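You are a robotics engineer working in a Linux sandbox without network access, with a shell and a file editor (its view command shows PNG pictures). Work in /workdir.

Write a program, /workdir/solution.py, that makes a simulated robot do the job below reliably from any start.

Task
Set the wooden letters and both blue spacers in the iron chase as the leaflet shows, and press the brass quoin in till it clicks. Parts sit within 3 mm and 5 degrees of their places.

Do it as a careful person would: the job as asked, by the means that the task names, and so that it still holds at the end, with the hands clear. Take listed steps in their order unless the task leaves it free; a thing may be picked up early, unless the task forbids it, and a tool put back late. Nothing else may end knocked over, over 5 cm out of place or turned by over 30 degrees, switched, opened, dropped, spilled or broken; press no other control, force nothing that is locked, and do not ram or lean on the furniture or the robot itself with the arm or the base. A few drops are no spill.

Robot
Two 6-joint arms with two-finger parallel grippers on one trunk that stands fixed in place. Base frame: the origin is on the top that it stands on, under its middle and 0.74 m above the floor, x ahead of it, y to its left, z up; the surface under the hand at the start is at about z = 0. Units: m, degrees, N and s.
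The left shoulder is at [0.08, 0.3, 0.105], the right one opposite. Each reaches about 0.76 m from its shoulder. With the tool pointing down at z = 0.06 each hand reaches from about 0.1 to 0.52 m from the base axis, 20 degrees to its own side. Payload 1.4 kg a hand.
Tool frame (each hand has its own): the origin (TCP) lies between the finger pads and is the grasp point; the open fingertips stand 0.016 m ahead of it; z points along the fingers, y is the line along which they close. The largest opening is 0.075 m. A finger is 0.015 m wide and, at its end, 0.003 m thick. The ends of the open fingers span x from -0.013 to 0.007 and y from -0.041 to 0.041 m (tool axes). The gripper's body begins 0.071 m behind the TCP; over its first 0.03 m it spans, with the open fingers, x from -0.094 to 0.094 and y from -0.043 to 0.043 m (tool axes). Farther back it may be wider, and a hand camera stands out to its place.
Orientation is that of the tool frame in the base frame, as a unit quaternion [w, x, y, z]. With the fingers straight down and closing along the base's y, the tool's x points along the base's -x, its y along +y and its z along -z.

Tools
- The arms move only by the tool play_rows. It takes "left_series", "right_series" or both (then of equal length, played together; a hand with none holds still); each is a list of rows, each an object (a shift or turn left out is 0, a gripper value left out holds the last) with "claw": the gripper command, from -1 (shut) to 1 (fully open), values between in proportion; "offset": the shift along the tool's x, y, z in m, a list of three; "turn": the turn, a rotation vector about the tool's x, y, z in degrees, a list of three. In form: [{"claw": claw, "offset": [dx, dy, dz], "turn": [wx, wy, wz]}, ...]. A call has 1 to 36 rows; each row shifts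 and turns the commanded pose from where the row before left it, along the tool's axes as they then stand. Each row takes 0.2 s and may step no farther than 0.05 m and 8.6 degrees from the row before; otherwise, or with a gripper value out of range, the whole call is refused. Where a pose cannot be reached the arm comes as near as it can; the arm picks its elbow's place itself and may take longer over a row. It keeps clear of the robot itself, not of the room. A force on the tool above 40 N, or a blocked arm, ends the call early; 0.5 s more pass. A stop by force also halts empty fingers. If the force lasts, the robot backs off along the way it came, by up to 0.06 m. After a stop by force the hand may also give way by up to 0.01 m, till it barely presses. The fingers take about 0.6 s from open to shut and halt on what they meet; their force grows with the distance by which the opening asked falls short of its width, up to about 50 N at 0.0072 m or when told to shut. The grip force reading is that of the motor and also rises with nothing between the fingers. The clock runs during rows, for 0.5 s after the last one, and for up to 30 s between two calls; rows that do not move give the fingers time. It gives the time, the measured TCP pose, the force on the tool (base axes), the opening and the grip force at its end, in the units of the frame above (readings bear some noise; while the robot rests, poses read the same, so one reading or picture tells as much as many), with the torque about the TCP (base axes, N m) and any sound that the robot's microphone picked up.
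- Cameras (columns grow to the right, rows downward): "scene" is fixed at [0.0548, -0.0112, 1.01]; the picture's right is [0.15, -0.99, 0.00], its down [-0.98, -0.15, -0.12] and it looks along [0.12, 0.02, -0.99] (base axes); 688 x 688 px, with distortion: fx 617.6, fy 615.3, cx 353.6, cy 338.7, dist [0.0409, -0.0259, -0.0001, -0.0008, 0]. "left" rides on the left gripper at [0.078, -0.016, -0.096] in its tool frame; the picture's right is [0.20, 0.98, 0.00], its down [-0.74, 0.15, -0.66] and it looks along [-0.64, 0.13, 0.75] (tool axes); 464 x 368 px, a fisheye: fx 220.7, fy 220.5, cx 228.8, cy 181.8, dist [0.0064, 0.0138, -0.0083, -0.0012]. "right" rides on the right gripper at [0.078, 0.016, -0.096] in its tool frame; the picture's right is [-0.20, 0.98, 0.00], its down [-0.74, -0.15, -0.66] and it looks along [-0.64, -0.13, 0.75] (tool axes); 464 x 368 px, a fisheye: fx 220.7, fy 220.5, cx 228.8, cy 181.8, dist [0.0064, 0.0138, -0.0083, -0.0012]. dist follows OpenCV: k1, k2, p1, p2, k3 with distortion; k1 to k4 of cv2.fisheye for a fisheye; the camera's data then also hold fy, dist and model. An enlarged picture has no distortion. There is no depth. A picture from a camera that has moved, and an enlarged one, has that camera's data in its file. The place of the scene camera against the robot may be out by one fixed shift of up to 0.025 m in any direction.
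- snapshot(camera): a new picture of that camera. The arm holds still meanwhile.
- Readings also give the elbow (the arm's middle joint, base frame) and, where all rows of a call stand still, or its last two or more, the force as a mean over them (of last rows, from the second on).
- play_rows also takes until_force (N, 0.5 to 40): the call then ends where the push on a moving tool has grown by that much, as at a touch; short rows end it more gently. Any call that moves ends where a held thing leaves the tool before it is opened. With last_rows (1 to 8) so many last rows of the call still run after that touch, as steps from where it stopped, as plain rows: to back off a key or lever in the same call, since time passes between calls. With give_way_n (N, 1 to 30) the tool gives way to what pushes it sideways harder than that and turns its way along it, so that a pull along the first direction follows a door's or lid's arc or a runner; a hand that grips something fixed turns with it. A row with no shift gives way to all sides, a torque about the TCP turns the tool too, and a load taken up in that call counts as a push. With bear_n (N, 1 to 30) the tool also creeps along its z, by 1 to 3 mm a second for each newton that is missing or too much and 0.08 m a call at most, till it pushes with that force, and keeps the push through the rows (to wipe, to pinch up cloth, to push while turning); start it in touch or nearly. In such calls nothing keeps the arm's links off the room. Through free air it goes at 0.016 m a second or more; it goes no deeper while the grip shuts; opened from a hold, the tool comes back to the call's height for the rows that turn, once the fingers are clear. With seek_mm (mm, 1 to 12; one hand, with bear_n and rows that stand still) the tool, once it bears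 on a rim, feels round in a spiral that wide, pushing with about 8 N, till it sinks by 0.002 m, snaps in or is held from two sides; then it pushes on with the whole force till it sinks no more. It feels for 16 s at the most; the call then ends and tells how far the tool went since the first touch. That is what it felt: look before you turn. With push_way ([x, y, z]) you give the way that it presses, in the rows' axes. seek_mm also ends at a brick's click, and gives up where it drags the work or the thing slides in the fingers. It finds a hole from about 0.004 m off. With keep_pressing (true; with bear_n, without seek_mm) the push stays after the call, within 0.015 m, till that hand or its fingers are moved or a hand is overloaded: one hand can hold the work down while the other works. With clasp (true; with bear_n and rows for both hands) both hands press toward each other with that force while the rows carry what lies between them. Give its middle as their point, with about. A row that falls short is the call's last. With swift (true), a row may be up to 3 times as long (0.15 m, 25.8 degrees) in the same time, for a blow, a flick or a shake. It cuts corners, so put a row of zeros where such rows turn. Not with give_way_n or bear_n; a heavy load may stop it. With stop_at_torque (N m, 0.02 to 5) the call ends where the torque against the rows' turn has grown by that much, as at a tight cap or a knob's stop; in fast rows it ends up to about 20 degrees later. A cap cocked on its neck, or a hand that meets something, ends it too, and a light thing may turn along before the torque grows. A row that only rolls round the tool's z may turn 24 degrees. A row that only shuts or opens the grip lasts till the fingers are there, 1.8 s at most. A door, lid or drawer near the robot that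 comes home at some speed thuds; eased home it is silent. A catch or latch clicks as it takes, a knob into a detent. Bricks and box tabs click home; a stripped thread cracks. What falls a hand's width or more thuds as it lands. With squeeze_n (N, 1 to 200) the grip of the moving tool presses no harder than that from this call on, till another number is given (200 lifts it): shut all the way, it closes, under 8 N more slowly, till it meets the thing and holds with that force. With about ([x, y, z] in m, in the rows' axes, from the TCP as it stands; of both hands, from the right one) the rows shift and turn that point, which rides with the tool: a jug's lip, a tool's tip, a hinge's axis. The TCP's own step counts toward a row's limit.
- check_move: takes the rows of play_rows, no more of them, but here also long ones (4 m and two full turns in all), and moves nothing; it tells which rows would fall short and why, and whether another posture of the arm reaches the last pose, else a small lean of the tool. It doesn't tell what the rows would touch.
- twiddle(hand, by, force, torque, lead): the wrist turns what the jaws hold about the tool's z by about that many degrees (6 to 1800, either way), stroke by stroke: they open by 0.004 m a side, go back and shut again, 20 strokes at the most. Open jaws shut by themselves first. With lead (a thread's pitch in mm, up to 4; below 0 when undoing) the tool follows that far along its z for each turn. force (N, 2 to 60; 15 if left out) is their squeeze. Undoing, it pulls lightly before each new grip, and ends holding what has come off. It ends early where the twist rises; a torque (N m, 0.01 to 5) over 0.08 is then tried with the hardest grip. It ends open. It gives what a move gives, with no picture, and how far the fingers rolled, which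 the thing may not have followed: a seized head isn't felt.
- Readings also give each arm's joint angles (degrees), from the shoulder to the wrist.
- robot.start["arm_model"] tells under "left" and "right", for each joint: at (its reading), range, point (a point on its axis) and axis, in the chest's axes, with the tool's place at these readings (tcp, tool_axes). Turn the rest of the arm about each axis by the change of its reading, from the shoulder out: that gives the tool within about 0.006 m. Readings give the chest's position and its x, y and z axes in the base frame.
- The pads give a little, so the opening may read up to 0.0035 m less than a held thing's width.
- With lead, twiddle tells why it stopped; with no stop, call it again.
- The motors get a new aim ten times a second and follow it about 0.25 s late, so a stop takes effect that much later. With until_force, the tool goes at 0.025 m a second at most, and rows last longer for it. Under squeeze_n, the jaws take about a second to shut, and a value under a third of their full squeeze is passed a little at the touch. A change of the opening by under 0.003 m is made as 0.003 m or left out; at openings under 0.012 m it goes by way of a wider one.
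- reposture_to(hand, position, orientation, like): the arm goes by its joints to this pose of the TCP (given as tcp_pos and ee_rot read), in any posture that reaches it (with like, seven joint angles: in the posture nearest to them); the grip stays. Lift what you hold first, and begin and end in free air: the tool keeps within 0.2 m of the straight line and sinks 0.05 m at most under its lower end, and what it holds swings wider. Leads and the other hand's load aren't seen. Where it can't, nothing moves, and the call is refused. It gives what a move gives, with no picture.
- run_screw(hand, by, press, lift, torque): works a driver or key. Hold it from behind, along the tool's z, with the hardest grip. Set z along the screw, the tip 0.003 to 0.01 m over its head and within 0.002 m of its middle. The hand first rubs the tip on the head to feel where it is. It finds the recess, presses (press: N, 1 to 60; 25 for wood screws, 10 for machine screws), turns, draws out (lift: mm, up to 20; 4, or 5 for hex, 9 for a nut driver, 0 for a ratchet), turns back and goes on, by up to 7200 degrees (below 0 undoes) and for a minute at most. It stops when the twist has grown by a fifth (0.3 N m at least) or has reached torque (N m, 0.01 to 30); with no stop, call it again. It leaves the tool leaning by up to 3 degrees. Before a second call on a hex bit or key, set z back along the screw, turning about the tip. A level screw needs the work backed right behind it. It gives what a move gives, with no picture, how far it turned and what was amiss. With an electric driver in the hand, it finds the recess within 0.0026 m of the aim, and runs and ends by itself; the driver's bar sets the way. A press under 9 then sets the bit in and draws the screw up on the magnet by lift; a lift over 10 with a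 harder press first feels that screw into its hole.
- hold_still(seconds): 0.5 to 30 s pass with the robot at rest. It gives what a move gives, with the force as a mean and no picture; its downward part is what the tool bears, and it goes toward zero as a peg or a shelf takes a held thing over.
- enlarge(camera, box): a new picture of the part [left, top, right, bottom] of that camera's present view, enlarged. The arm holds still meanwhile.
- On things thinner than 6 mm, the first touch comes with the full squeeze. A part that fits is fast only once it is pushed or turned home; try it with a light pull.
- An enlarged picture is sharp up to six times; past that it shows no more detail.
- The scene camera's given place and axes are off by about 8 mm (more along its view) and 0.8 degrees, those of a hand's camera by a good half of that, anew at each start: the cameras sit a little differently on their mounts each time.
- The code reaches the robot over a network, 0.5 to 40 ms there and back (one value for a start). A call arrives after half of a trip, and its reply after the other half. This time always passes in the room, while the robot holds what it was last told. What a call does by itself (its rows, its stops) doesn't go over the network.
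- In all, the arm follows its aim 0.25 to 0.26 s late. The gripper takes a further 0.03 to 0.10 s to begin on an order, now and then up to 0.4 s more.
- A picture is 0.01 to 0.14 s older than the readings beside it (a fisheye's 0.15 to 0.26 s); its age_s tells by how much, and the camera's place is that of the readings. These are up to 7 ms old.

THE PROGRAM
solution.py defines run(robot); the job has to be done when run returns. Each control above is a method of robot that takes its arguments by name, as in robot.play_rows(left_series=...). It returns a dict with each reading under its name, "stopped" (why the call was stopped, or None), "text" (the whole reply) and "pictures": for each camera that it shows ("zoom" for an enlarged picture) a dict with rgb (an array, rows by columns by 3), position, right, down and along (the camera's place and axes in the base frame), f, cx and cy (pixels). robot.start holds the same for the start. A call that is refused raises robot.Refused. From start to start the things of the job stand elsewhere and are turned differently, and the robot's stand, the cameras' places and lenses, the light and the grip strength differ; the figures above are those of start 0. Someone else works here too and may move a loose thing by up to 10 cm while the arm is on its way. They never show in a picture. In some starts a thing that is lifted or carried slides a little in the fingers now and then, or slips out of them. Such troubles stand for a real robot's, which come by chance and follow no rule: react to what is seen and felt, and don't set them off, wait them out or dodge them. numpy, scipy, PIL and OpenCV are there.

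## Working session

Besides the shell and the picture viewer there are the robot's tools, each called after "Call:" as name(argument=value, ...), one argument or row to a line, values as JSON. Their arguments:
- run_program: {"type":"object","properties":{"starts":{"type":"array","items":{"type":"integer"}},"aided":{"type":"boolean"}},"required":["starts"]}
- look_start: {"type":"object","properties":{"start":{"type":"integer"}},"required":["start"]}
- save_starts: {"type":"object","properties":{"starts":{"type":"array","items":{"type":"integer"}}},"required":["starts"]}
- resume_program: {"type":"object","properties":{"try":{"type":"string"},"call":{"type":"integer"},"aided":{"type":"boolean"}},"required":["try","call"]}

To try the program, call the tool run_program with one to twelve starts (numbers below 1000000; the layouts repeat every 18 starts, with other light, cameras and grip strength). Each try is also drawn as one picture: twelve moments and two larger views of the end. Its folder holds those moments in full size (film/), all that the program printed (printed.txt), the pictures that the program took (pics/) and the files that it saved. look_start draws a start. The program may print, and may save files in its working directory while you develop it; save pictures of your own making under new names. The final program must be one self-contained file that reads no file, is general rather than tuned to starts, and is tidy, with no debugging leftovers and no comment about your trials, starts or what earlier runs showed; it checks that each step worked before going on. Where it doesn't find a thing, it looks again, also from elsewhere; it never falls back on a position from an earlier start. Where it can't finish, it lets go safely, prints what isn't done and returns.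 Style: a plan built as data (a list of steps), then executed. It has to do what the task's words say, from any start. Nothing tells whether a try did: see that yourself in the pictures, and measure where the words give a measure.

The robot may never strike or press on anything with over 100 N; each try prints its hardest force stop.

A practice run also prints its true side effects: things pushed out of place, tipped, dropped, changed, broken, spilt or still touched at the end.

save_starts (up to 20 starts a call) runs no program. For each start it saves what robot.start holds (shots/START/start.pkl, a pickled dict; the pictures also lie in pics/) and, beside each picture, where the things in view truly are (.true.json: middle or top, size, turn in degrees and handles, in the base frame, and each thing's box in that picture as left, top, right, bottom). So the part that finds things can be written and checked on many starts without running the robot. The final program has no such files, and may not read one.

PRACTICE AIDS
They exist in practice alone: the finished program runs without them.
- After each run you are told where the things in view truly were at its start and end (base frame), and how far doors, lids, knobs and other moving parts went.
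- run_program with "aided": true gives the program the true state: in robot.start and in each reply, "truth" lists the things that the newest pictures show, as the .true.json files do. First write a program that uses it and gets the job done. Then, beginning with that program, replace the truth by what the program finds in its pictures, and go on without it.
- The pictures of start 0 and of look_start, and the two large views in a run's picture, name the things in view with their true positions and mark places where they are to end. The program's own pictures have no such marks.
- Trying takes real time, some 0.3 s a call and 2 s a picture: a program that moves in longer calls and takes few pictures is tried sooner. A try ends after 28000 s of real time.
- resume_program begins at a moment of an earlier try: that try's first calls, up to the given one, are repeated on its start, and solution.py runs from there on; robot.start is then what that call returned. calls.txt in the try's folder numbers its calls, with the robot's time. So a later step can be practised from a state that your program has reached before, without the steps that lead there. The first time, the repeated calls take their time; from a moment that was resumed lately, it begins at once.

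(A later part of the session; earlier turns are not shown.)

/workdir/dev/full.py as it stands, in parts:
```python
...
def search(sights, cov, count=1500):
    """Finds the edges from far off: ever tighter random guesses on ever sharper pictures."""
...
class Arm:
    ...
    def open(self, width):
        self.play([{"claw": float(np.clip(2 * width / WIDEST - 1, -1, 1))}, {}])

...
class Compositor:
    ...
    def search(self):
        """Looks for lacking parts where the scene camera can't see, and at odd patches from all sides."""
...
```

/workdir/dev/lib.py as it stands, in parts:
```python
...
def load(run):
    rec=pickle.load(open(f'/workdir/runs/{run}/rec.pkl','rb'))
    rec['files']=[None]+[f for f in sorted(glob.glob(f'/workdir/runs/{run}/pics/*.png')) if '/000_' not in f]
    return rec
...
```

```bash
cd /workdir && ls runs/035_start52 runs/035_start52/pics | head -60; head -70 runs/035_start52/dbg.txt | cut -c1-260
```

```text
runs/035_start52:
calls.txt
dbg.txt
film
film.png
pics
printed.txt
rec.pkl
solution.py

runs/035_start52/pics:
000_left.json
000_left.png
000_right.json
000_right.png
000_scene.json
000_scene.png
001_zoom.json
001_zoom.png
002_zoom.json
002_zoom.png
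011_scene.json
011_scene.png
012_zoom.json
012_zoom.png
013_scene.json
013_scene.png
014_zoom.json
014_zoom.png
015_zoom.json
015_zoom.png
016_zoom.json
016_zoom.png
017_zoom.json
017_zoom.png
018_zoom.json
018_zoom.png
019_zoom.json
019_zoom.png
020_zoom.json
020_zoom.png
021_zoom.json
021_zoom.png
022_zoom.json
022_zoom.png
023_zoom.json
023_zoom.png
024_zoom.json
024_zoom.png
025_zoom.json
025_zoom.png
026_zoom.json
026_zoom.png
027_zoom.json
027_zoom.png
029_zoom.json
029_zoom.png
030_zoom.json
030_zoom.png
031_zoom.json
[ 35  13.4 p29] SURVEY loose [('I', 0.86), ('E', 0.91), ('F', 0.91), ('G', 0.9), ('A', 0.65), ('spacer', 0.76), ('spacer', 0.65)] odd []
[ 35  13.4 p29]   row []
[ 35  13.4 p29] shift [12.91 -8.16  0.  ] chase [289.84  21.17   0.  ] -90.21406716419627
[ 35  13.4 p29]   UNSEEN [('letter l block', [0.268, -0.232, 0.012], -151.0, 0), ('spring quoin', [0.291, -0.154, 0.01], 55.0, 0)]
[ 38  32.4 p29]   go l [269.84  71.17 100.  ] miss [-1.29  0.88 -0.68 -0.09  0.08 -0.1 ] F [-1.6, 2.4, -1.5]
[ 39  32.4 p30]   locate l 0.68 [15.88 -0.2  -1.75  1.79  1.5  -0.12]
[ 41  36.1 p30]   go l [219.84  41.17 100.  ] miss [ 0.75 -0.97  0.29 -0.07  0.29 -0.17] F [1.7, -1.6, 2.4]
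[ 42  36.1 p31]   locate l 0.67 [ 0.33  2.91 -0.53  0.76  0.47 -0.3 ]
[ 44  40.8 p31]   go l [329.84 121.17 100.  ] miss [-1.52  0.48 -1.47  0.13 -0.65  0.14] F [-1.3, 1.0, -1.0]
[ 45  40.8 p32]   locate l 0.75 [-0.45 -0.83  1.17 -0.42 -0.02  0.27]
[ 63  49.2 p47] SURVEY loose [('I', 0.86), ('E', 0.91), ('F', 0.91), ('G', 0.9), ('A', 0.65), ('spacer', 0.76), ('spacer', 0.65)] odd []
[ 63  49.2 p47]   row []
[ 63  49.2 p47]   UNSEEN [('letter l block', [0.268, -0.232, 0.012], -151.0, 0), ('letter r block', [0.189, -0.153, 0.012], 102.0, 0), ('spring quoin', [0.291, -0.154, 0.01], 55.0, 0)]
[ 66  63.7 p47]   go r [269.84 -28.83 100.  ] miss [-1.95 -0.86 -2.38  0.16  0.35  0.  ] F [-2.4, -3.3, -1.2]
[ 67  63.7 p48]   locate r 0.68 [ 8.44  7.18  3.26  2.46 -2.66  1.95]
[ 69  67.6 p48]   go r [219.84   0.   100.  ] miss [ 0.15  0.37 -1.62  0.56 -0.75  0.19] F [2.9, 3.0, 0.6]
[ 70  67.6 p49]   locate r 0.65 [ 0.24  0.74 -1.94 -0.02 -0.95  0.26]
[ 72  72.2 p49]   go r [329.84 -78.83 100.  ] miss [-0.34 -0.92  0.11 -0.45  0.19 -0.65] F [-2.5, -1.4, -0.1]
[ 73  72.2 p50]   locate r 0.77 [-0.05  0.13  0.69  0.21 -0.17  0.22]
[ 93  80.6 p67] SURVEY loose [('E', 0.91), ('F', 0.91), ('G', 0.9), ('spacer', 0.76), ('spacer', 0.65), ('I', 0.85), ('A', 0.66)] odd []
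[ 93  80.6 p67]   row []
[ 93  80.6 p67]   UNSEEN [('letter l block', [0.268, -0.232, 0.012], -151.0, 0), ('letter r block', [0.189, -0.153, 0.012], 102.0, 0), ('spring quoin', [0.291, -0.154, 0.01], 55.0, 0)]
[ 93  80.6 p67] PLAN 0 spacer direct left cost 0.0 0.0 w 36 from [266.73 215.09   0.  ] 108 to [290.18 114.07   6.  ] 90 up [0. 0. 1.] [0. 0. 1.] t 0.3
[ 94  89.9 p67]   open 48.0 47.9 0.0
[ 97  97.2 p67]   go l [265.82 217.95  73.  ] miss [ 2.33 -1.66  0.1  -0.18 -0.17  0.13] F [2.4, -1.0, 1.1]
[ 98  97.2 p68]   locate l 0.62 [ 0.09 -2.25 -1.   -0.49 -0.1  -0.04]
[ 98  97.2 p68] TROUBLE the spacer is not where it was
[120 105.4 p86] SURVEY loose [('E', 0.91), ('F', 0.91), ('spacer', 0.76), ('I', 0.85), ('A', 0.66), ('G', 0.91), ('spacer', 0.59)] odd []
[120 105.4 p86]   row []
[120 105.4 p86]   UNSEEN [('letter l block', [0.268, -0.232, 0.012], -151.0, 0), ('letter r block', [0.189, -0.153, 0.012], 102.0, 0), ('spring quoin', [0.291, -0.154, 0.01], 55.0, 0)]
[120 105.4 p86] PLAN 0 spacer direct left cost 0.0 0.0 w 36 from [362.77 190.07   0.  ] 108 to [290.18 114.07   6.  ] 90 up [0. 0. 1.] [0. 0. 1.] t 0.1
[121 114.7 p86]   open 48.0 47.9 0.0
[124 122.0 p86]   go l [361.86 192.93  73.  ] miss [ 1.49 -0.58  2.97 -0.46 -0.35  0.41] F [-0.1, 0.6, 1.2]
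[125 122.0 p87]   locate l 0.74 [ 0.19 -1.39  0.37 -0.16  0.2  -0.12]
[125 122.0 p87]   see spacer [-0.04 -0.37  0.    0.    0.   -1.36]
[126 124.5 p87]   go l [361.89 192.58  43.5 ] miss [ 1.69 -0.65  2.39 -0.64 -0.15  0.27] F [0.9, -0.2, 1.6]
[127 124.5 p88]   locate l 0.77 [ 0.4  -0.54  0.46  0.05 -0.03 -0.22]
[127 124.5 p88]   see spacer [-0.06 -0.03  0.    0.    0.   -0.17]
[128 126.7 p88]   go l [361.84 192.55  27.5 ] miss [ 0.18  0.34 -0.34 -0.98 -0.99 -0.24] F [0.6, -0.9, 1.2]
[129 126.7 p89]   locate l 0.78 [-0.37 -0.15 -0.21  0.09  0.11 -0.09]
[129 126.7 p89]   see spacer [ 0.13 -0.12  0.    0.    0.   -0.58]
[130 127.9 p89]   open 0 35.0 56.9
[131 130.3 p89]   go l [362.07 192.61  73.  ] miss [-1.15  0.52 -2.61  0.2   0.41 -0.03] F [-1.2, -0.2, -1.4]
[132 130.3 p90]   locate l 0.76 [-0.27 -0.11 -0.3   0.07  0.07 -0.  ]
[132 130.3 p90]   held spacer 1.0 slid [0. 0. 0. 0. 0. 0.] in chase [-169.3    71.12   43.18] [ 0.23  0.43 16.14] TRUE err [ 0.65 -1.71  0.18] yaw -0.1 tilt 0
[134 132.7 p90]   go l [290.19 117.21  73.  ] miss [-1.37  0.75 -1.09  0.7   0.09 -0.13] F [2.3, -0.7, 0.4]
[135 132.7 p91]   locate l 0.78 [ 0.69  0.51  0.1  -0.01 -0.07  0.2 ]
[135 132.7 p91]   held spacer 1.0 slid [0. 0. 0. 0. 0. 0.] in chase [-94.48  -0.69  45.09] [-0.01  0.68  0.07] TRUE err [ 0.59 -0.3   0.08] yaw -0.1 tilt 1
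[136 135.0 p91]   go l [290.19 117.21  59.29] miss [ 0.97 -0.87  0.5  -0.33 -0.79  0.06] F [0.4, -1.0, 0.7]
[137 135.0 p92]   locate l 0.8 [ 0.12  0.1   0.31 -0.03 -0.06  0.06]
[137 135.0 p92]   held spacer 1.0 slid [0. 0. 0. 0. 0. 0.] in chase [-91.97   1.5   33.23] [ 0.85 -0.35  0.11] TRUE err [ 0.62 -0.64  0.23] yaw -0.1 tilt 0
[138 137.2 p92]   go l [290.19 117.21  45.29] miss [ 0.25 -0.31 -0.28 -0.03 -0.39  0.2 ] F [0.7, -0.5, 0.5]
[139 137.2 p93]   locate l 0.8 [ 0.06 -0.   -0.31  0.02  0.01 -0.05]
[139 137.2 p93]   held spacer 1.0 slid [0. 0. 0. 0. 0. 0.] in chase [-92.59   0.5   17.81] [ 0.39 -0.01  0.15] TRUE err [ 0.71 -0.07 -0.19] yaw -0.1 tilt 0
[140 139.5 p93]   go l [290.19 117.21  32.89] miss [-0.34  0.6   1.18 -0.43 -0.82  0.15] F [1.9, -0.4, 4.0]
[141 139.5 p94]   locate l 0.8 [-0.09  0.15 -0.1   0.03  0.03 -0.03]
[141 139.5 p94]   held spacer 1.0 slid [0. 0. 0. 0. 0. 0.] in chase [-93.47  -0.06   7.11] [ 0.79 -0.39  0.12] TRUE err [ 0.08 -0.13  0.11] yaw -0.1 tilt 0
[142 141.7 p94]   go l [290.22 123.71  33.59] miss [-1.31 -5.06  0.11 -1.15  0.33  0.17] F [-2.1, -1.8, 2.6]
[143 141.7 p95]   locate l 0.78 [ 1.15 -0.36  0.39 -0.17 -0.21  0.11]
[143 141.7 p95]   held spacer 1.0 slid [0. 0. 0. 0. 0. 0.] in chase [-93.36  -0.18   7.29] [-0.12 -1.33  0.28] TRUE err [ 0.12 -0.07  0.28] yaw 0.1 tilt 2
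[144 143.3 p95]   push l [0.01 2.5  0.  ] F [-1.6, -2.4, 2.1]
[145 143.3 p96]   locate l 0.79 [-0.14 -0.01 -0.05 -0.05  0.08  0.05]
[145 143.3 p96]   held spacer 1.0 slid [0. 0. 0. 0. 0. 0.] in chase [-93.32  -0.16   7.51] [-0.41 -1.72  0.31] TRUE err [ 0.19 -0.04 -0.49] yaw 0.1 tilt 2
[146 144.9 p96]   push l [0.01 2.5  0.  ] F [-0.8, -1.3, -0.1]
[147 144.9 p97]   locate l 0.79 [ 0.29 -0.9   0.24 -0.22 -0.07 -0.01]
[147 144.9 p97]   held spacer 1.0 slid [0. 0. 0. 0. 0. 0.] in chase [-96.55   0.46   7.86] [-1.02 -1.8   0.39] TRUE err [ 0.93 -1.8  -0.15] yaw 0.2 tilt 3
[148 146.6 p97]   push l [0.01 2.5  0.  ] F [-0.6, -2.7, -0.2]
[149 146.6 p98]   locate l 0.79 [-0.14  1.12 -0.21  0.19  0.1   0.12]
[149 146.6 p98]   held spacer 1.0 slid [0. 0. 0. 0. 0. 0.] in chase [-97.73   0.37   8.04] [-1.05 -1.65  0.41] TRUE err [ 0.85 -0.65  0.03] yaw 0.2 tilt 3
[150 148.2 p98]   go l [291.06 122.8   34.82] miss [-0.27 -0.23 -0.05 -0.06  0.08 -0.02] F [-0.9, 1.2, -1.2]
```

```bash
cd /workdir && cat src/e_bench.py
```

```text
# ------------------------------------------------------------------ the map of the bench

CELL = 2 * MM
GRID = np.mgrid[-0.02:0.68:CELL, -0.54:0.54:CELL].transpose(1, 2, 0)
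CLUTTER_HEIGHT = 0.038
ON_TABLE = np.array([2 * MM, 2 * MM, 0, 0, 0, 4 * DEG])                 # the doubt about a part's pose
FALLEN = np.array([3 * MM, 3 * MM, 7 * MM, 12 * DEG, 12 * DEG, 5 * DEG])


def disc(diameter):
    cells = int(diameter / CELL) | 1
    return cv2.getStructuringElement(cv2.MORPH_ELLIPSE, (cells, cells))


def grown(mask, by):
    return cv2.dilate(mask.astype(np.uint8), disc(2 * by)) > 0


def distance_to(mask):
    return cv2.distanceTransform(np.uint8(~mask), cv2.DIST_L2, 5) * CELL


def look_up(chart, points):
    cells = np.clip(np.round((points[:, :2] - GRID[0, 0]) / CELL), 0, np.subtract(chart.shape, 1))
    return chart[tuple(cells.astype(int).T)]


class TopView:
    """A picture drawn anew as seen from straight above, with what is not bare table in it."""

    def __init__(self, shot):
        self.shot, view = shot, shot.view
        points = apply(inv(shot.camera), np.c_[GRID.reshape(-1, 2), np.full(GRID[..., 0].size, BODY / 2)])
        uv = view.project(points).reshape(GRID.shape)
        self.seen = view.covers(points).reshape(GRID.shape[:2])
        middle = self.seen & (np.abs(GRID - (0.25, 0)) < (0.2, 0.25)).all(2)
        cues, light = sample(view.cues, uv), sample(view.rgb, uv).max(2) + np.float32(1)
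        self.cues, self.bright = cues - np.median(cues[middle], 0), light / np.median(light[middle])
        warmth = self.seen * self.cues[..., WARM]
        self.warm, self.blue = (warmth > 0.14) | self.seen & (self.cues[..., RED] > 0.12), warmth < -0.6
        self.lines = self.seen * cv2.morphologyEx(self.bright, cv2.MORPH_BLACKHAT, disc(10 * MM))
        self.cluttered = (self.lines > 0.15) | self.warm | (warmth < -0.11) | self.seen & (self.bright < 0.62)

    def outline(self, corners):
        """The cells that a convex thing covers."""
        eye, mask = self.shot.camera[:3, 3], np.zeros(self.seen.shape, np.uint8)
        points = eye + (corners - eye) * (BODY / 2 - eye[2]) / (corners - eye)[:, 2:]
        cells = np.round((points[:, :2] - GRID[0, 0]) / CELL)[:, ::-1].astype(np.int32)
        return cv2.fillConvexPoly(mask, cv2.convexHull(cells), 1) > 0

    def covered(self, parts, margin):
        return grown(sum((self.outline(part.corners) for part in parts), np.zeros(self.seen.shape)) > 0, margin)

    def patches(self, skipped):
        """Patches in the colours of the parts, nearest first, each with the kinds it may be."""
        found = []
        for mask, kinds in (self.blue, ["spacer"]), (self.warm, ["quoin", *GLYPHS]):
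            mask = cv2.morphologyEx(np.uint8(mask & ~skipped), cv2.MORPH_CLOSE, disc(10 * MM))
            count, labels = cv2.connectedComponents(cv2.morphologyEx(mask, cv2.MORPH_OPEN, disc(6 * MM)))
            found += [(GRID[labels == i], kinds) for i in range(1, count)]
        found = [(cells, kinds) for cells, kinds in found if 140e-6 < len(cells) * CELL ** 2 < 5000e-6]
        return sorted(found, key=lambda patch: patch[0][:, 0].mean())

    def chases(self):
        """Patches that are long and dark with light table round them, fitted as the chase, best first."""
        dark = np.float32(np.clip(2.5 * (0.95 - self.bright), 0, 1) * self.seen)
        offsets = np.mgrid[-0.15:0.151:CELL, -0.15:0.151:CELL].transpose(1, 2, 0)
        yaws, scores, found = np.arange(-180, 0, 5) * DEG, [], []
        for yaw in yaws:
            beyond = (np.abs(offsets @ flat(0, 0, yaw)[:2, :2]) - CHASE_HALF).max(2)
            inside, ring = beyond < 0, (beyond > 2 * MM) & (beyond < 20 * MM)
            scores.append(cv2.filter2D(dark, -1, inside / inside.sum() - ring / ring.sum()).ravel())
        score, yaw, cells = np.max(scores, 0), yaws[np.argmax(scores, 0)], GRID.reshape(-1, 2)
        for _ in range(8):
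            best = score.argmax()
            guess = Part("chase", flat(*cells[best], yaw[best]))
            found.append(fit_part(guess, [6 * MM, 6 * MM, 0, 0, 0, 3 * DEG], self.shot))
            score[norm(cells - cells[best], axis=1) < 0.08] = -1
        return sorted(found, key=lambda chase: -chase.match)


def identify(shot, cells, ways):
    """Fits parts that lie in these ways to a patch of table."""
    radius = np.clip(np.ptp(cells, axis=0).max() / 2 - 16 * MM, 4.5 * MM, 30 * MM)
    return [fit_part(sweep(shot, way.set_on(*cells.mean(0)), radius), ON_TABLE, shot) for way in ways]


def rating(part):
    return part.match + part.paint + 0.1 * part.pose[2, 2]


def ink(part, shots):
    """Above 0 where a letter is redder than its block; this shows even where it is too dim for its edges to."""
    shape, excess = part.shape, []
    for shot in shots:
        edges = shape.edges[shot.shows(shape)]
        if part.kind in GLYPHS and 10 < edges.painted.sum() < len(edges) - 5:
            red = sample(shot.view.cues, shot.pixels(edges.at - 2 * MM * edges.out))[:, RED]
            excess.append(red[edges.painted].mean() - np.median(red[~edges.painted]))
    return np.clip(3 * np.array(excess) - 0.18, -0.4, 0.4).mean() if excess else 0


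class Bench:
    """What stands where. The map's frame is the base frame as the scene camera sees it."""

    def __init__(self, robot):
        self.robot = robot
        self.lift = 0.0         # how much higher the scene camera is than it says
        self.chase = None
        self.row = []           # the parts that have been set in the chase
        self.loose = []
        self.odd = []           # guesses at patches that need a closer look, each with its picture
        self.doubted = []       # places where a hand did not see the part that it came for
        self.foreign = np.ones(GRID.shape[:2], bool)    # cells of other things in the parts' colours
        self.top = self.to_clutter = self.to_leaflet = None

    @property
    def surveyed(self):
        return self.to_leaflet is not None

    @property
    def parts(self):
        return self.row + self.loose

    @property
    def things(self):
        return [self.chase, *self.parts]

    def lacks(self, kind):
        return sum(part.kind == kind for part in self.parts) < ROW.count(kind)

    # the chase

    def along(self, T):
        """Where along the chase a pose lies."""
        return (inv(self.chase.pose) @ T)[0, 3]

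    def row_end(self):
        return self.along(self.row[-1].pose) + WIDTHS[self.row[-1].kind] / 2 if self.row else -WELL_HALF[0]

    def seats(self, kind, x):
        """The poses that a part may have in the chase at x."""
        return [self.chase.pose @ flat(x, 0, turn, FLOOR) for turn in ([0] if kind in ONE_WAY else [0, np.pi])]

    def on_chase(self, part):
        return (np.abs(apply(inv(self.chase.pose), part.corners)[:, :2]) < CHASE_HALF).all(1).any()

    # pictures from above

    def overview(self):
        view = View(self.robot.snapshot(camera="scene")["pictures"]["scene"])
        self.top = TopView(Shot(view, raised(view.given, self.lift)))

    def zoom(self, points):
        """An enlarged scene picture round the points."""
        uv, size = self.top.shot.pixels(points), self.top.shot.view.size
        half = int(max(np.ptp(uv, axis=0).max() / 2 + 8, size.min() / 12 + 1))
        u, v = np.clip((uv.min(0) + uv.max(0)) / 2, half, size - half).astype(int).tolist()
        reply = self.robot.enlarge(camera="scene", box=[u - half, v - half, u + half, v + half])
        view = View(reply["pictures"]["zoom"])
        return Shot(view, raised(view.given, self.lift))

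    def find_chase(self):
        """Its known size also tells how high the scene camera is. Its front rail bears a label."""
        self.overview()
        for guess in self.top.chases()[:3]:
            shot = self.zoom(apply(guess.pose, np.c_[rectangle(0.15, 0.04), np.zeros(4)]))
            chase = fit_part(guess, [4 * MM, 4 * MM, 15 * MM, 0, 0, 2 * DEG], shot)
            if chase.match > 0.55:
                break
        else:
            raise Trouble("the chase was not found")
        label = np.mgrid[-0.015:0.015:0.5 * MM, 0.022:0.027:0.5 * MM, RIM:1].reshape(3, -1).T
        back, front = (sample(shot.view.cues, shot.pixels(apply(chase.pose, label * (1, side, 1))))[:, LIGHT].std()
                       for side in (1, -1))
        self.lift -= chase.pose[2, 3]
        self.chase = Part("chase", flat(*chase.pose[:2, 3], yaw_of(chase.pose) + np.pi * (back > 2 * front)))
        self.top = None

    def survey(self):
        """Looks the table over. Parts round which nothing has changed are taken to be where they were."""
        before = self.top
        self.overview()
        top = self.top
        if before:
            changed = np.abs(cv2.GaussianBlur(top.cues - before.cues, (0, 0), 1)[..., RED:]).max(2) > 0.08
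            self.loose = [part for part in self.loose if not (changed & top.outline(part.corners)).any()]
        self.check_row()
        self.scan(top, self.zoom)
        if not self.odd:
            self.take_in(top, self.zoom, ~self.foreign)
        if not self.surveyed:
            self.foreign = grown((top.warm | top.blue) & ~top.covered(self.parts, 10 * MM), 4 * MM)
        self.map_clutter()

    def check_row(self):
        """Measures the row anew. It ends before the first part that is not in its place."""
        if self.row:
            shot = self.zoom(np.vstack([part.corners for part in self.row]))
            seen = [fit_part(part, ON_TABLE, shot.behind(t for t in (self.chase, *self.row) if t is not part))
                    for part in self.row]
            self.row = []
            self.loose += [part for part in seen if part.match > 0.4 and part.paint >= 0]
        self.extend_row()

    def extend_row(self):
        """Parts that stand in the chase, next after the row and the right way round, belong to it."""
        for part in sorted(self.loose, key=lambda part: self.along(part.pose)):
            x = self.along(part.pose)
            if [part.kind] == ROW[len(self.row):][:1] and x - WIDTHS[part.kind] / 2 < self.row_end() + 10 * MM:
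                for seat in self.seats(part.kind, x):
                    if (np.abs(gap(seat, part.pose)) < [2 * MM, 2 * MM, 3 * MM, *[5 * DEG] * 3]).all():
                        self.loose.remove(part)
                        self.row.append(replace(part, pose=seat))

    # parts that are lacking

    def patches(self, top, skipped):
        """The patches that may be lacking parts."""
        for cells, kinds in top.patches(skipped | top.covered(self.parts, 2 * MM)):
            if kinds := list(filter(self.lacks, kinds)):
                yield cells, kinds, np.c_[cells.mean(0) + rectangle(0.035, 0.035), np.zeros(4)]

    def take_in(self, top, closer, skipped, fallen=False):
        """Takes in the parts that stand on the open table. closer(points) gives a picture round the points.
        A spacer has no paint to show that it stands, so where parts may have fallen it is tried lying too."""
        found = []
        for cells, kinds, around in self.patches(top, skipped):
            ways = rests("spacer")[:3] if fallen and "spacer" in kinds else [rests(kind)[0] for kind in kinds]
            found += [part for part in identify(closer(around), cells, ways)
                      if part.paint >= 0 and not self.on_chase(part)
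                      and all(norm(part.centre - place) > 10 * MM for place in self.doubted)]
            self.enter(found, 0.85)
        self.enter(found, 0.5)

    def enter(self, found, least):
        """Takes in the parts that match at least so well, best first, where no other one is."""
        for part in sorted(found, key=rating, reverse=True):
            apart = all(norm(part.centre - other.centre) > 12 * MM for other in self.parts)
            if part.match > least and apart and self.lacks(part.kind):
                self.loose.append(part)

    def scan(self, top, closer):
        """Takes in what has newly turned up in a picture, and notes as odd what one picture can't settle."""
        skipped = self.foreign | (self.surveyed and self.to_leaflet == 0)
        self.take_in(top, closer, skipped, fallen=True)
        self.odd = []
        for cells, kinds, around in self.patches(top, skipped):
            shot = closer(around).behind(self.things)
            self.odd.append((shot, identify(shot, cells, [way for kind in kinds for way in rests(kind)[:3]])))

    def examine(self, guesses, shots):
        """Fits guesses, each every way round, to pictures from several sides, and takes in the best."""
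        found = []
        for guess, flip, roll in product(guesses, YAWS[::6], YAWS[::3]):
            if guess.kind != "spacer" or flip == roll == 0:
                part = guess.turned((flip, 0, 0)).turned((0, roll, 0))
                found.append(fit_part(part.set_on(*guess.centre[:2], FLOOR * self.on_chase(guess)), FALLEN, *shots))
        found = [part for part in found if part.corners[:, 2].min() > -4 * MM] or found
        best = max(found, key=lambda part: rating(part) + ink(part, shots))
        if np.abs(best.pose[2, :3]).max() > np.cos(10 * DEG):       # it leans on nothing
            best = best.squared(UP)
            on_table = best.corners[:, 2].min() < 3 * MM
            best = fit_part(best.set_on(*best.centre[:2]) if on_table else best, ON_TABLE, *shots)
        self.enter([best], 0.3)
        self.extend_row()

    # what is in the way

    def map_clutter(self):
        """Notes how far each cell is from things that are no part of the job, and from the leaflets."""
        top = self.top
        rest = ~top.covered(self.parts, 10 * MM) & ~grown(top.outline(self.chase.shape.edges.at), 12 * MM)
        self.to_clutter = distance_to(top.cluttered & rest)
        if not self.surveyed:
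            ink = (top.lines > 0.08) & rest & (np.abs(GRID[..., 0] - self.chase.pose[0, 3] - 0.26) < 0.12)
            _, labels, boxes, _ = cv2.connectedComponentsWithStats(np.uint8(grown(ink, 6 * MM)))
            leaflets = np.zeros(rest.shape, np.uint8)
            for label in 1 + np.flatnonzero(boxes[1:, 2:4].max(1) * CELL > 0.11):
                cv2.fillConvexPoly(leaflets, cv2.convexHull(cv2.findNonZero(np.uint8(ink & (labels == label)))), 1)
            self.to_leaflet = distance_to(np.cumsum(leaflets, 0) > 0)

    def leeway(self, points):
        """How far the points stay from clutter, and from the leaflets, which lean back by 30 degrees."""
        clutter = np.maximum(look_up(self.to_clutter, points) - 2 * MM, points[:, 2] - CLUTTER_HEIGHT)
        leaflet = look_up(self.to_leaflet, points - np.outer(points[:, 2], (0.58, 0, 0)))
        return clutter.min(), leaflet.min()
```

View /workdir/runs/035_start52/pics/000_scene.png

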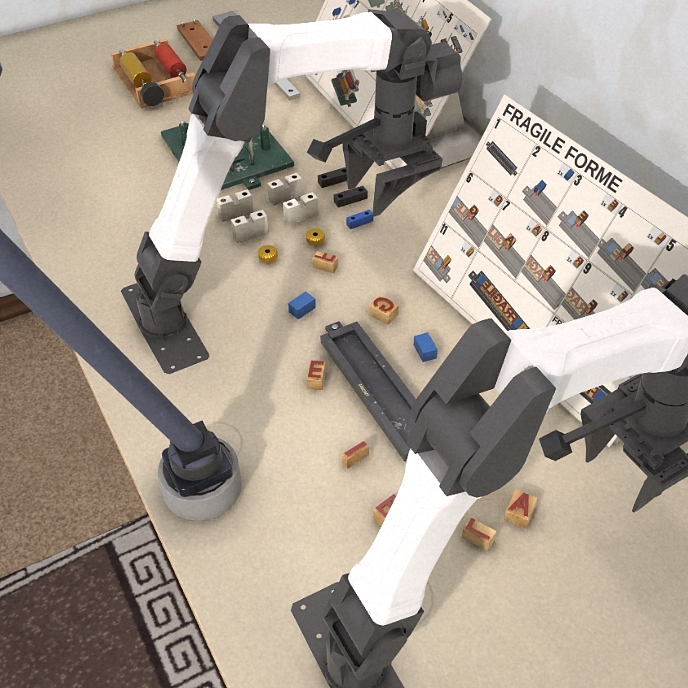

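View /workdir/runs/035_start52/pics/013_scene.png

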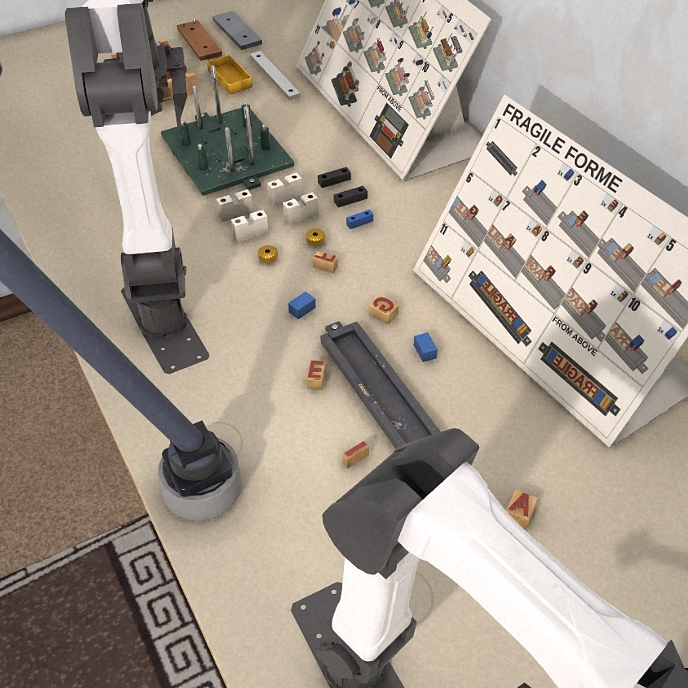

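```bash
cd /workdir && python3 - <<'E'
import json,glob,re
seen={}
for f in glob.glob('runs/*_start*/pics/000_scene.json')+glob.glob('shots/*/pics/*scene.json'):
    m=re.search(r'start(\d+)|shots/(\d+)',f); s=int(m.group(1) or m.group(2))
    seen[s]=json.load(open(f))
for s in sorted(seen):
    d=seen[s]
    print(s,{k:([round(x,2) for x in v] if isinstance(v,list) else v) for k,v in d.items() if k in('position','along','right','f','fx')})
E
```

```text
0 {'position': [0.05, -0.01, 1.01], 'right': [0.15, -0.99, 0.0], 'along': [0.12, 0.02, -0.99], 'f': 617.6}
1 {'position': [0.03, 0.05, 0.99], 'right': [0.01, -1.0, 0.0], 'along': [0.2, 0.0, -0.98], 'f': 639.3}
2 {'position': [-0.04, 0.07, 0.95], 'right': [-0.32, -0.95, 0.0], 'along': [0.26, -0.09, -0.96], 'f': 705.7}
3 {'position': [0.05, -0.0, 0.96], 'right': [-0.01, -1.0, 0.0], 'along': [0.19, -0.0, -0.98], 'f': 790.8}
4 {'position': [-0.13, 0.07, 0.91], 'right': [-0.26, -0.97, 0.0], 'along': [0.37, -0.1, -0.92], 'f': 749.9}
5 {'position': [0.06, -0.03, 1.02], 'right': [0.14, -0.99, 0.0], 'along': [0.16, 0.02, -0.99], 'f': 753.5}
6 {'position': [0.08, 0.05, 0.92], 'right': [-0.17, -0.99, 0.0], 'along': [0.23, -0.04, -0.97], 'f': 797.6}
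7 {'position': [0.02, -0.01, 0.96], 'right': [-0.04, -1.0, 0.0], 'along': [0.23, -0.01, -0.97], 'f': 724.7}
8 {'position': [0.09, 0.07, 1.04], 'right': [0.01, -1.0, 0.0], 'along': [0.16, 0.0, -0.99], 'f': 549.9}
9 {'position': [-0.03, 0.05, 0.98], 'right': [-0.19, -0.98, 0.0], 'along': [0.25, -0.05, -0.97], 'f': 802.5}
10 {'position': [0.07, -0.09, 0.93], 'right': [0.33, -0.94, 0.0], 'along': [0.21, 0.08, -0.97], 'f': 778.3}
11 {'position': [-0.01, 0.13, 0.99], 'right': [-0.49, -0.87, 0.0], 'along': [0.24, -0.14, -0.96], 'f': 694.0}
12 {'position': [0.02, -0.11, 0.98], 'right': [0.43, -0.9, 0.0], 'along': [0.24, 0.11, -0.96], 'f': 696.0}
13 {'position': [0.11, 0.04, 1.01], 'right': [0.04, -1.0, 0.0], 'along': [0.14, 0.01, -0.99], 'f': 733.6}
14 {'position': [-0.03, -0.06, 0.91], 'right': [0.22, -0.98, 0.0], 'along': [0.34, 0.08, -0.94], 'f': 755.4}
15 {'position': [0.08, 0.06, 0.97], 'right': [0.01, -1.0, 0.0], 'along': [0.17, 0.0, -0.99], 'f': 578.5}
16 {'position': [0.02, -0.18, 0.91], 'right': [0.68, -0.73, 0.0], 'along': [0.21, 0.2, -0.96], 'f': 677.0}
17 {'position': [0.05, 0.09, 1.02], 'right': [-0.4, -0.92, 0.0], 'along': [0.21, -0.09, -0.97], 'f': 693.1}
18 {'position': [0.06, -0.13, 1.0], 'right': [0.63, -0.77, 0.0], 'along': [0.15, 0.12, -0.98], 'f': 594.3}
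19 {'position': [0.06, 0.14, 0.98], 'right': [-0.51, -0.86, 0.0], 'along': [0.16, -0.09, -0.98], 'f': 615.2}
20 {'position': [0.06, 0.1, 0.97], 'right': [-0.61, -0.79, 0.0], 'along': [0.13, -0.1, -0.99], 'f': 663.1}
21 {'position': [-0.08, -0.02, 0.92], 'right': [0.01, -1.0, 0.0], 'along': [0.36, 0.0, -0.93], 'f': 798.9}
22 {'position': [-0.03, 0.0, 0.95], 'right': [-0.0, -1.0, 0.0], 'along': [0.23, -0.0, -0.97], 'f': 762.5}
23 {'position': [0.0, -0.0, 1.01], 'right': [0.01, -1.0, 0.0], 'along': [0.21, 0.0, -0.98], 'f': 730.5}
24 {'position': [0.09, -0.15, 0.91], 'right': [0.67, -0.74, 0.0], 'along': [0.21, 0.19, -0.96], 'f': 704.6}
25 {'position': [-0.1, -0.03, 0.91], 'right': [0.05, -1.0, 0.0], 'along': [0.41, 0.02, -0.91], 'f': 725.1}
27 {'position': [0.06, 0.05, 0.99], 'right': [-0.26, -0.96, 0.0], 'along': [0.16, -0.04, -0.99], 'f': 751.2}
28 {'position': [-0.05, 0.12, 0.89], 'right': [-0.38, -0.93, 0.0], 'along': [0.39, -0.16, -0.91], 'f': 779.7}
29 {'position': [0.03, 0.04, 1.02], 'right': [-0.16, -0.99, 0.0], 'along': [0.19, -0.03, -0.98], 'f': 792.4}
30 {'position': [-0.16, -0.31, 0.85], 'right': [0.71, -0.71, 0.0], 'along': [0.43, 0.43, -0.8], 'f': 922.6}
33 {'position': [0.02, -0.02, 0.97], 'right': [-0.05, -1.0, 0.0], 'along': [0.2, -0.01, -0.98], 'f': 631.7}
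42 {'position': [0.07, 0.06, 0.92], 'right': [-0.22, -0.98, 0.0], 'along': [0.25, -0.06, -0.97], 'f': 778.4}
43 {'position': [0.02, -0.02, 0.96], 'right': [0.08, -1.0, 0.0], 'along': [0.26, 0.02, -0.97], 'f': 745.4}
44 {'position': [-0.01, 0.06, 1.02], 'right': [0.01, -1.0, 0.0], 'along': [0.21, 0.0, -0.98], 'f': 666.3}
45 {'position': [-0.06, 0.08, 1.33], 'right': [-0.25, -0.97, 0.0], 'along': [0.22, -0.06, -0.97], 'f': 928.5}
46 {'position': [0.07, -0.19, 0.91], 'right': [0.67, -0.74, 0.0], 'along': [0.26, 0.23, -0.94], 'f': 824.3}
47 {'position': [0.04, 0.09, 1.01], 'right': [-0.41, -0.91, 0.0], 'along': [0.18, -0.08, -0.98], 'f': 735.5}
48 {'position': [0.0, -0.08, 0.98], 'right': [0.28, -0.96, 0.0], 'along': [0.24, 0.07, -0.97], 'f': 693.1}
49 {'position': [0.11, 0.04, 1.01], 'right': [0.07, -1.0, 0.0], 'along': [0.14, 0.01, -0.99], 'f': 725.0}
50 {'position': [0.01, -0.18, 0.91], 'right': [0.6, -0.8, 0.0], 'along': [0.3, 0.23, -0.92], 'f': 710.9}
51 {'position': [0.09, -0.27, 0.93], 'right': [0.93, -0.36, 0.0], 'along': [0.14, 0.37, -0.92], 'f': 591.2}
52 {'position': [-0.14, -0.68, 1.0], 'right': [0.88, -0.48, 0.0], 'along': [0.32, 0.59, -0.74], 'f': 928.5}
53 {'position': [0.06, 0.01, 1.02], 'right': [-0.15, -0.99, 0.0], 'along': [0.19, -0.03, -0.98], 'f': 802.1}
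```

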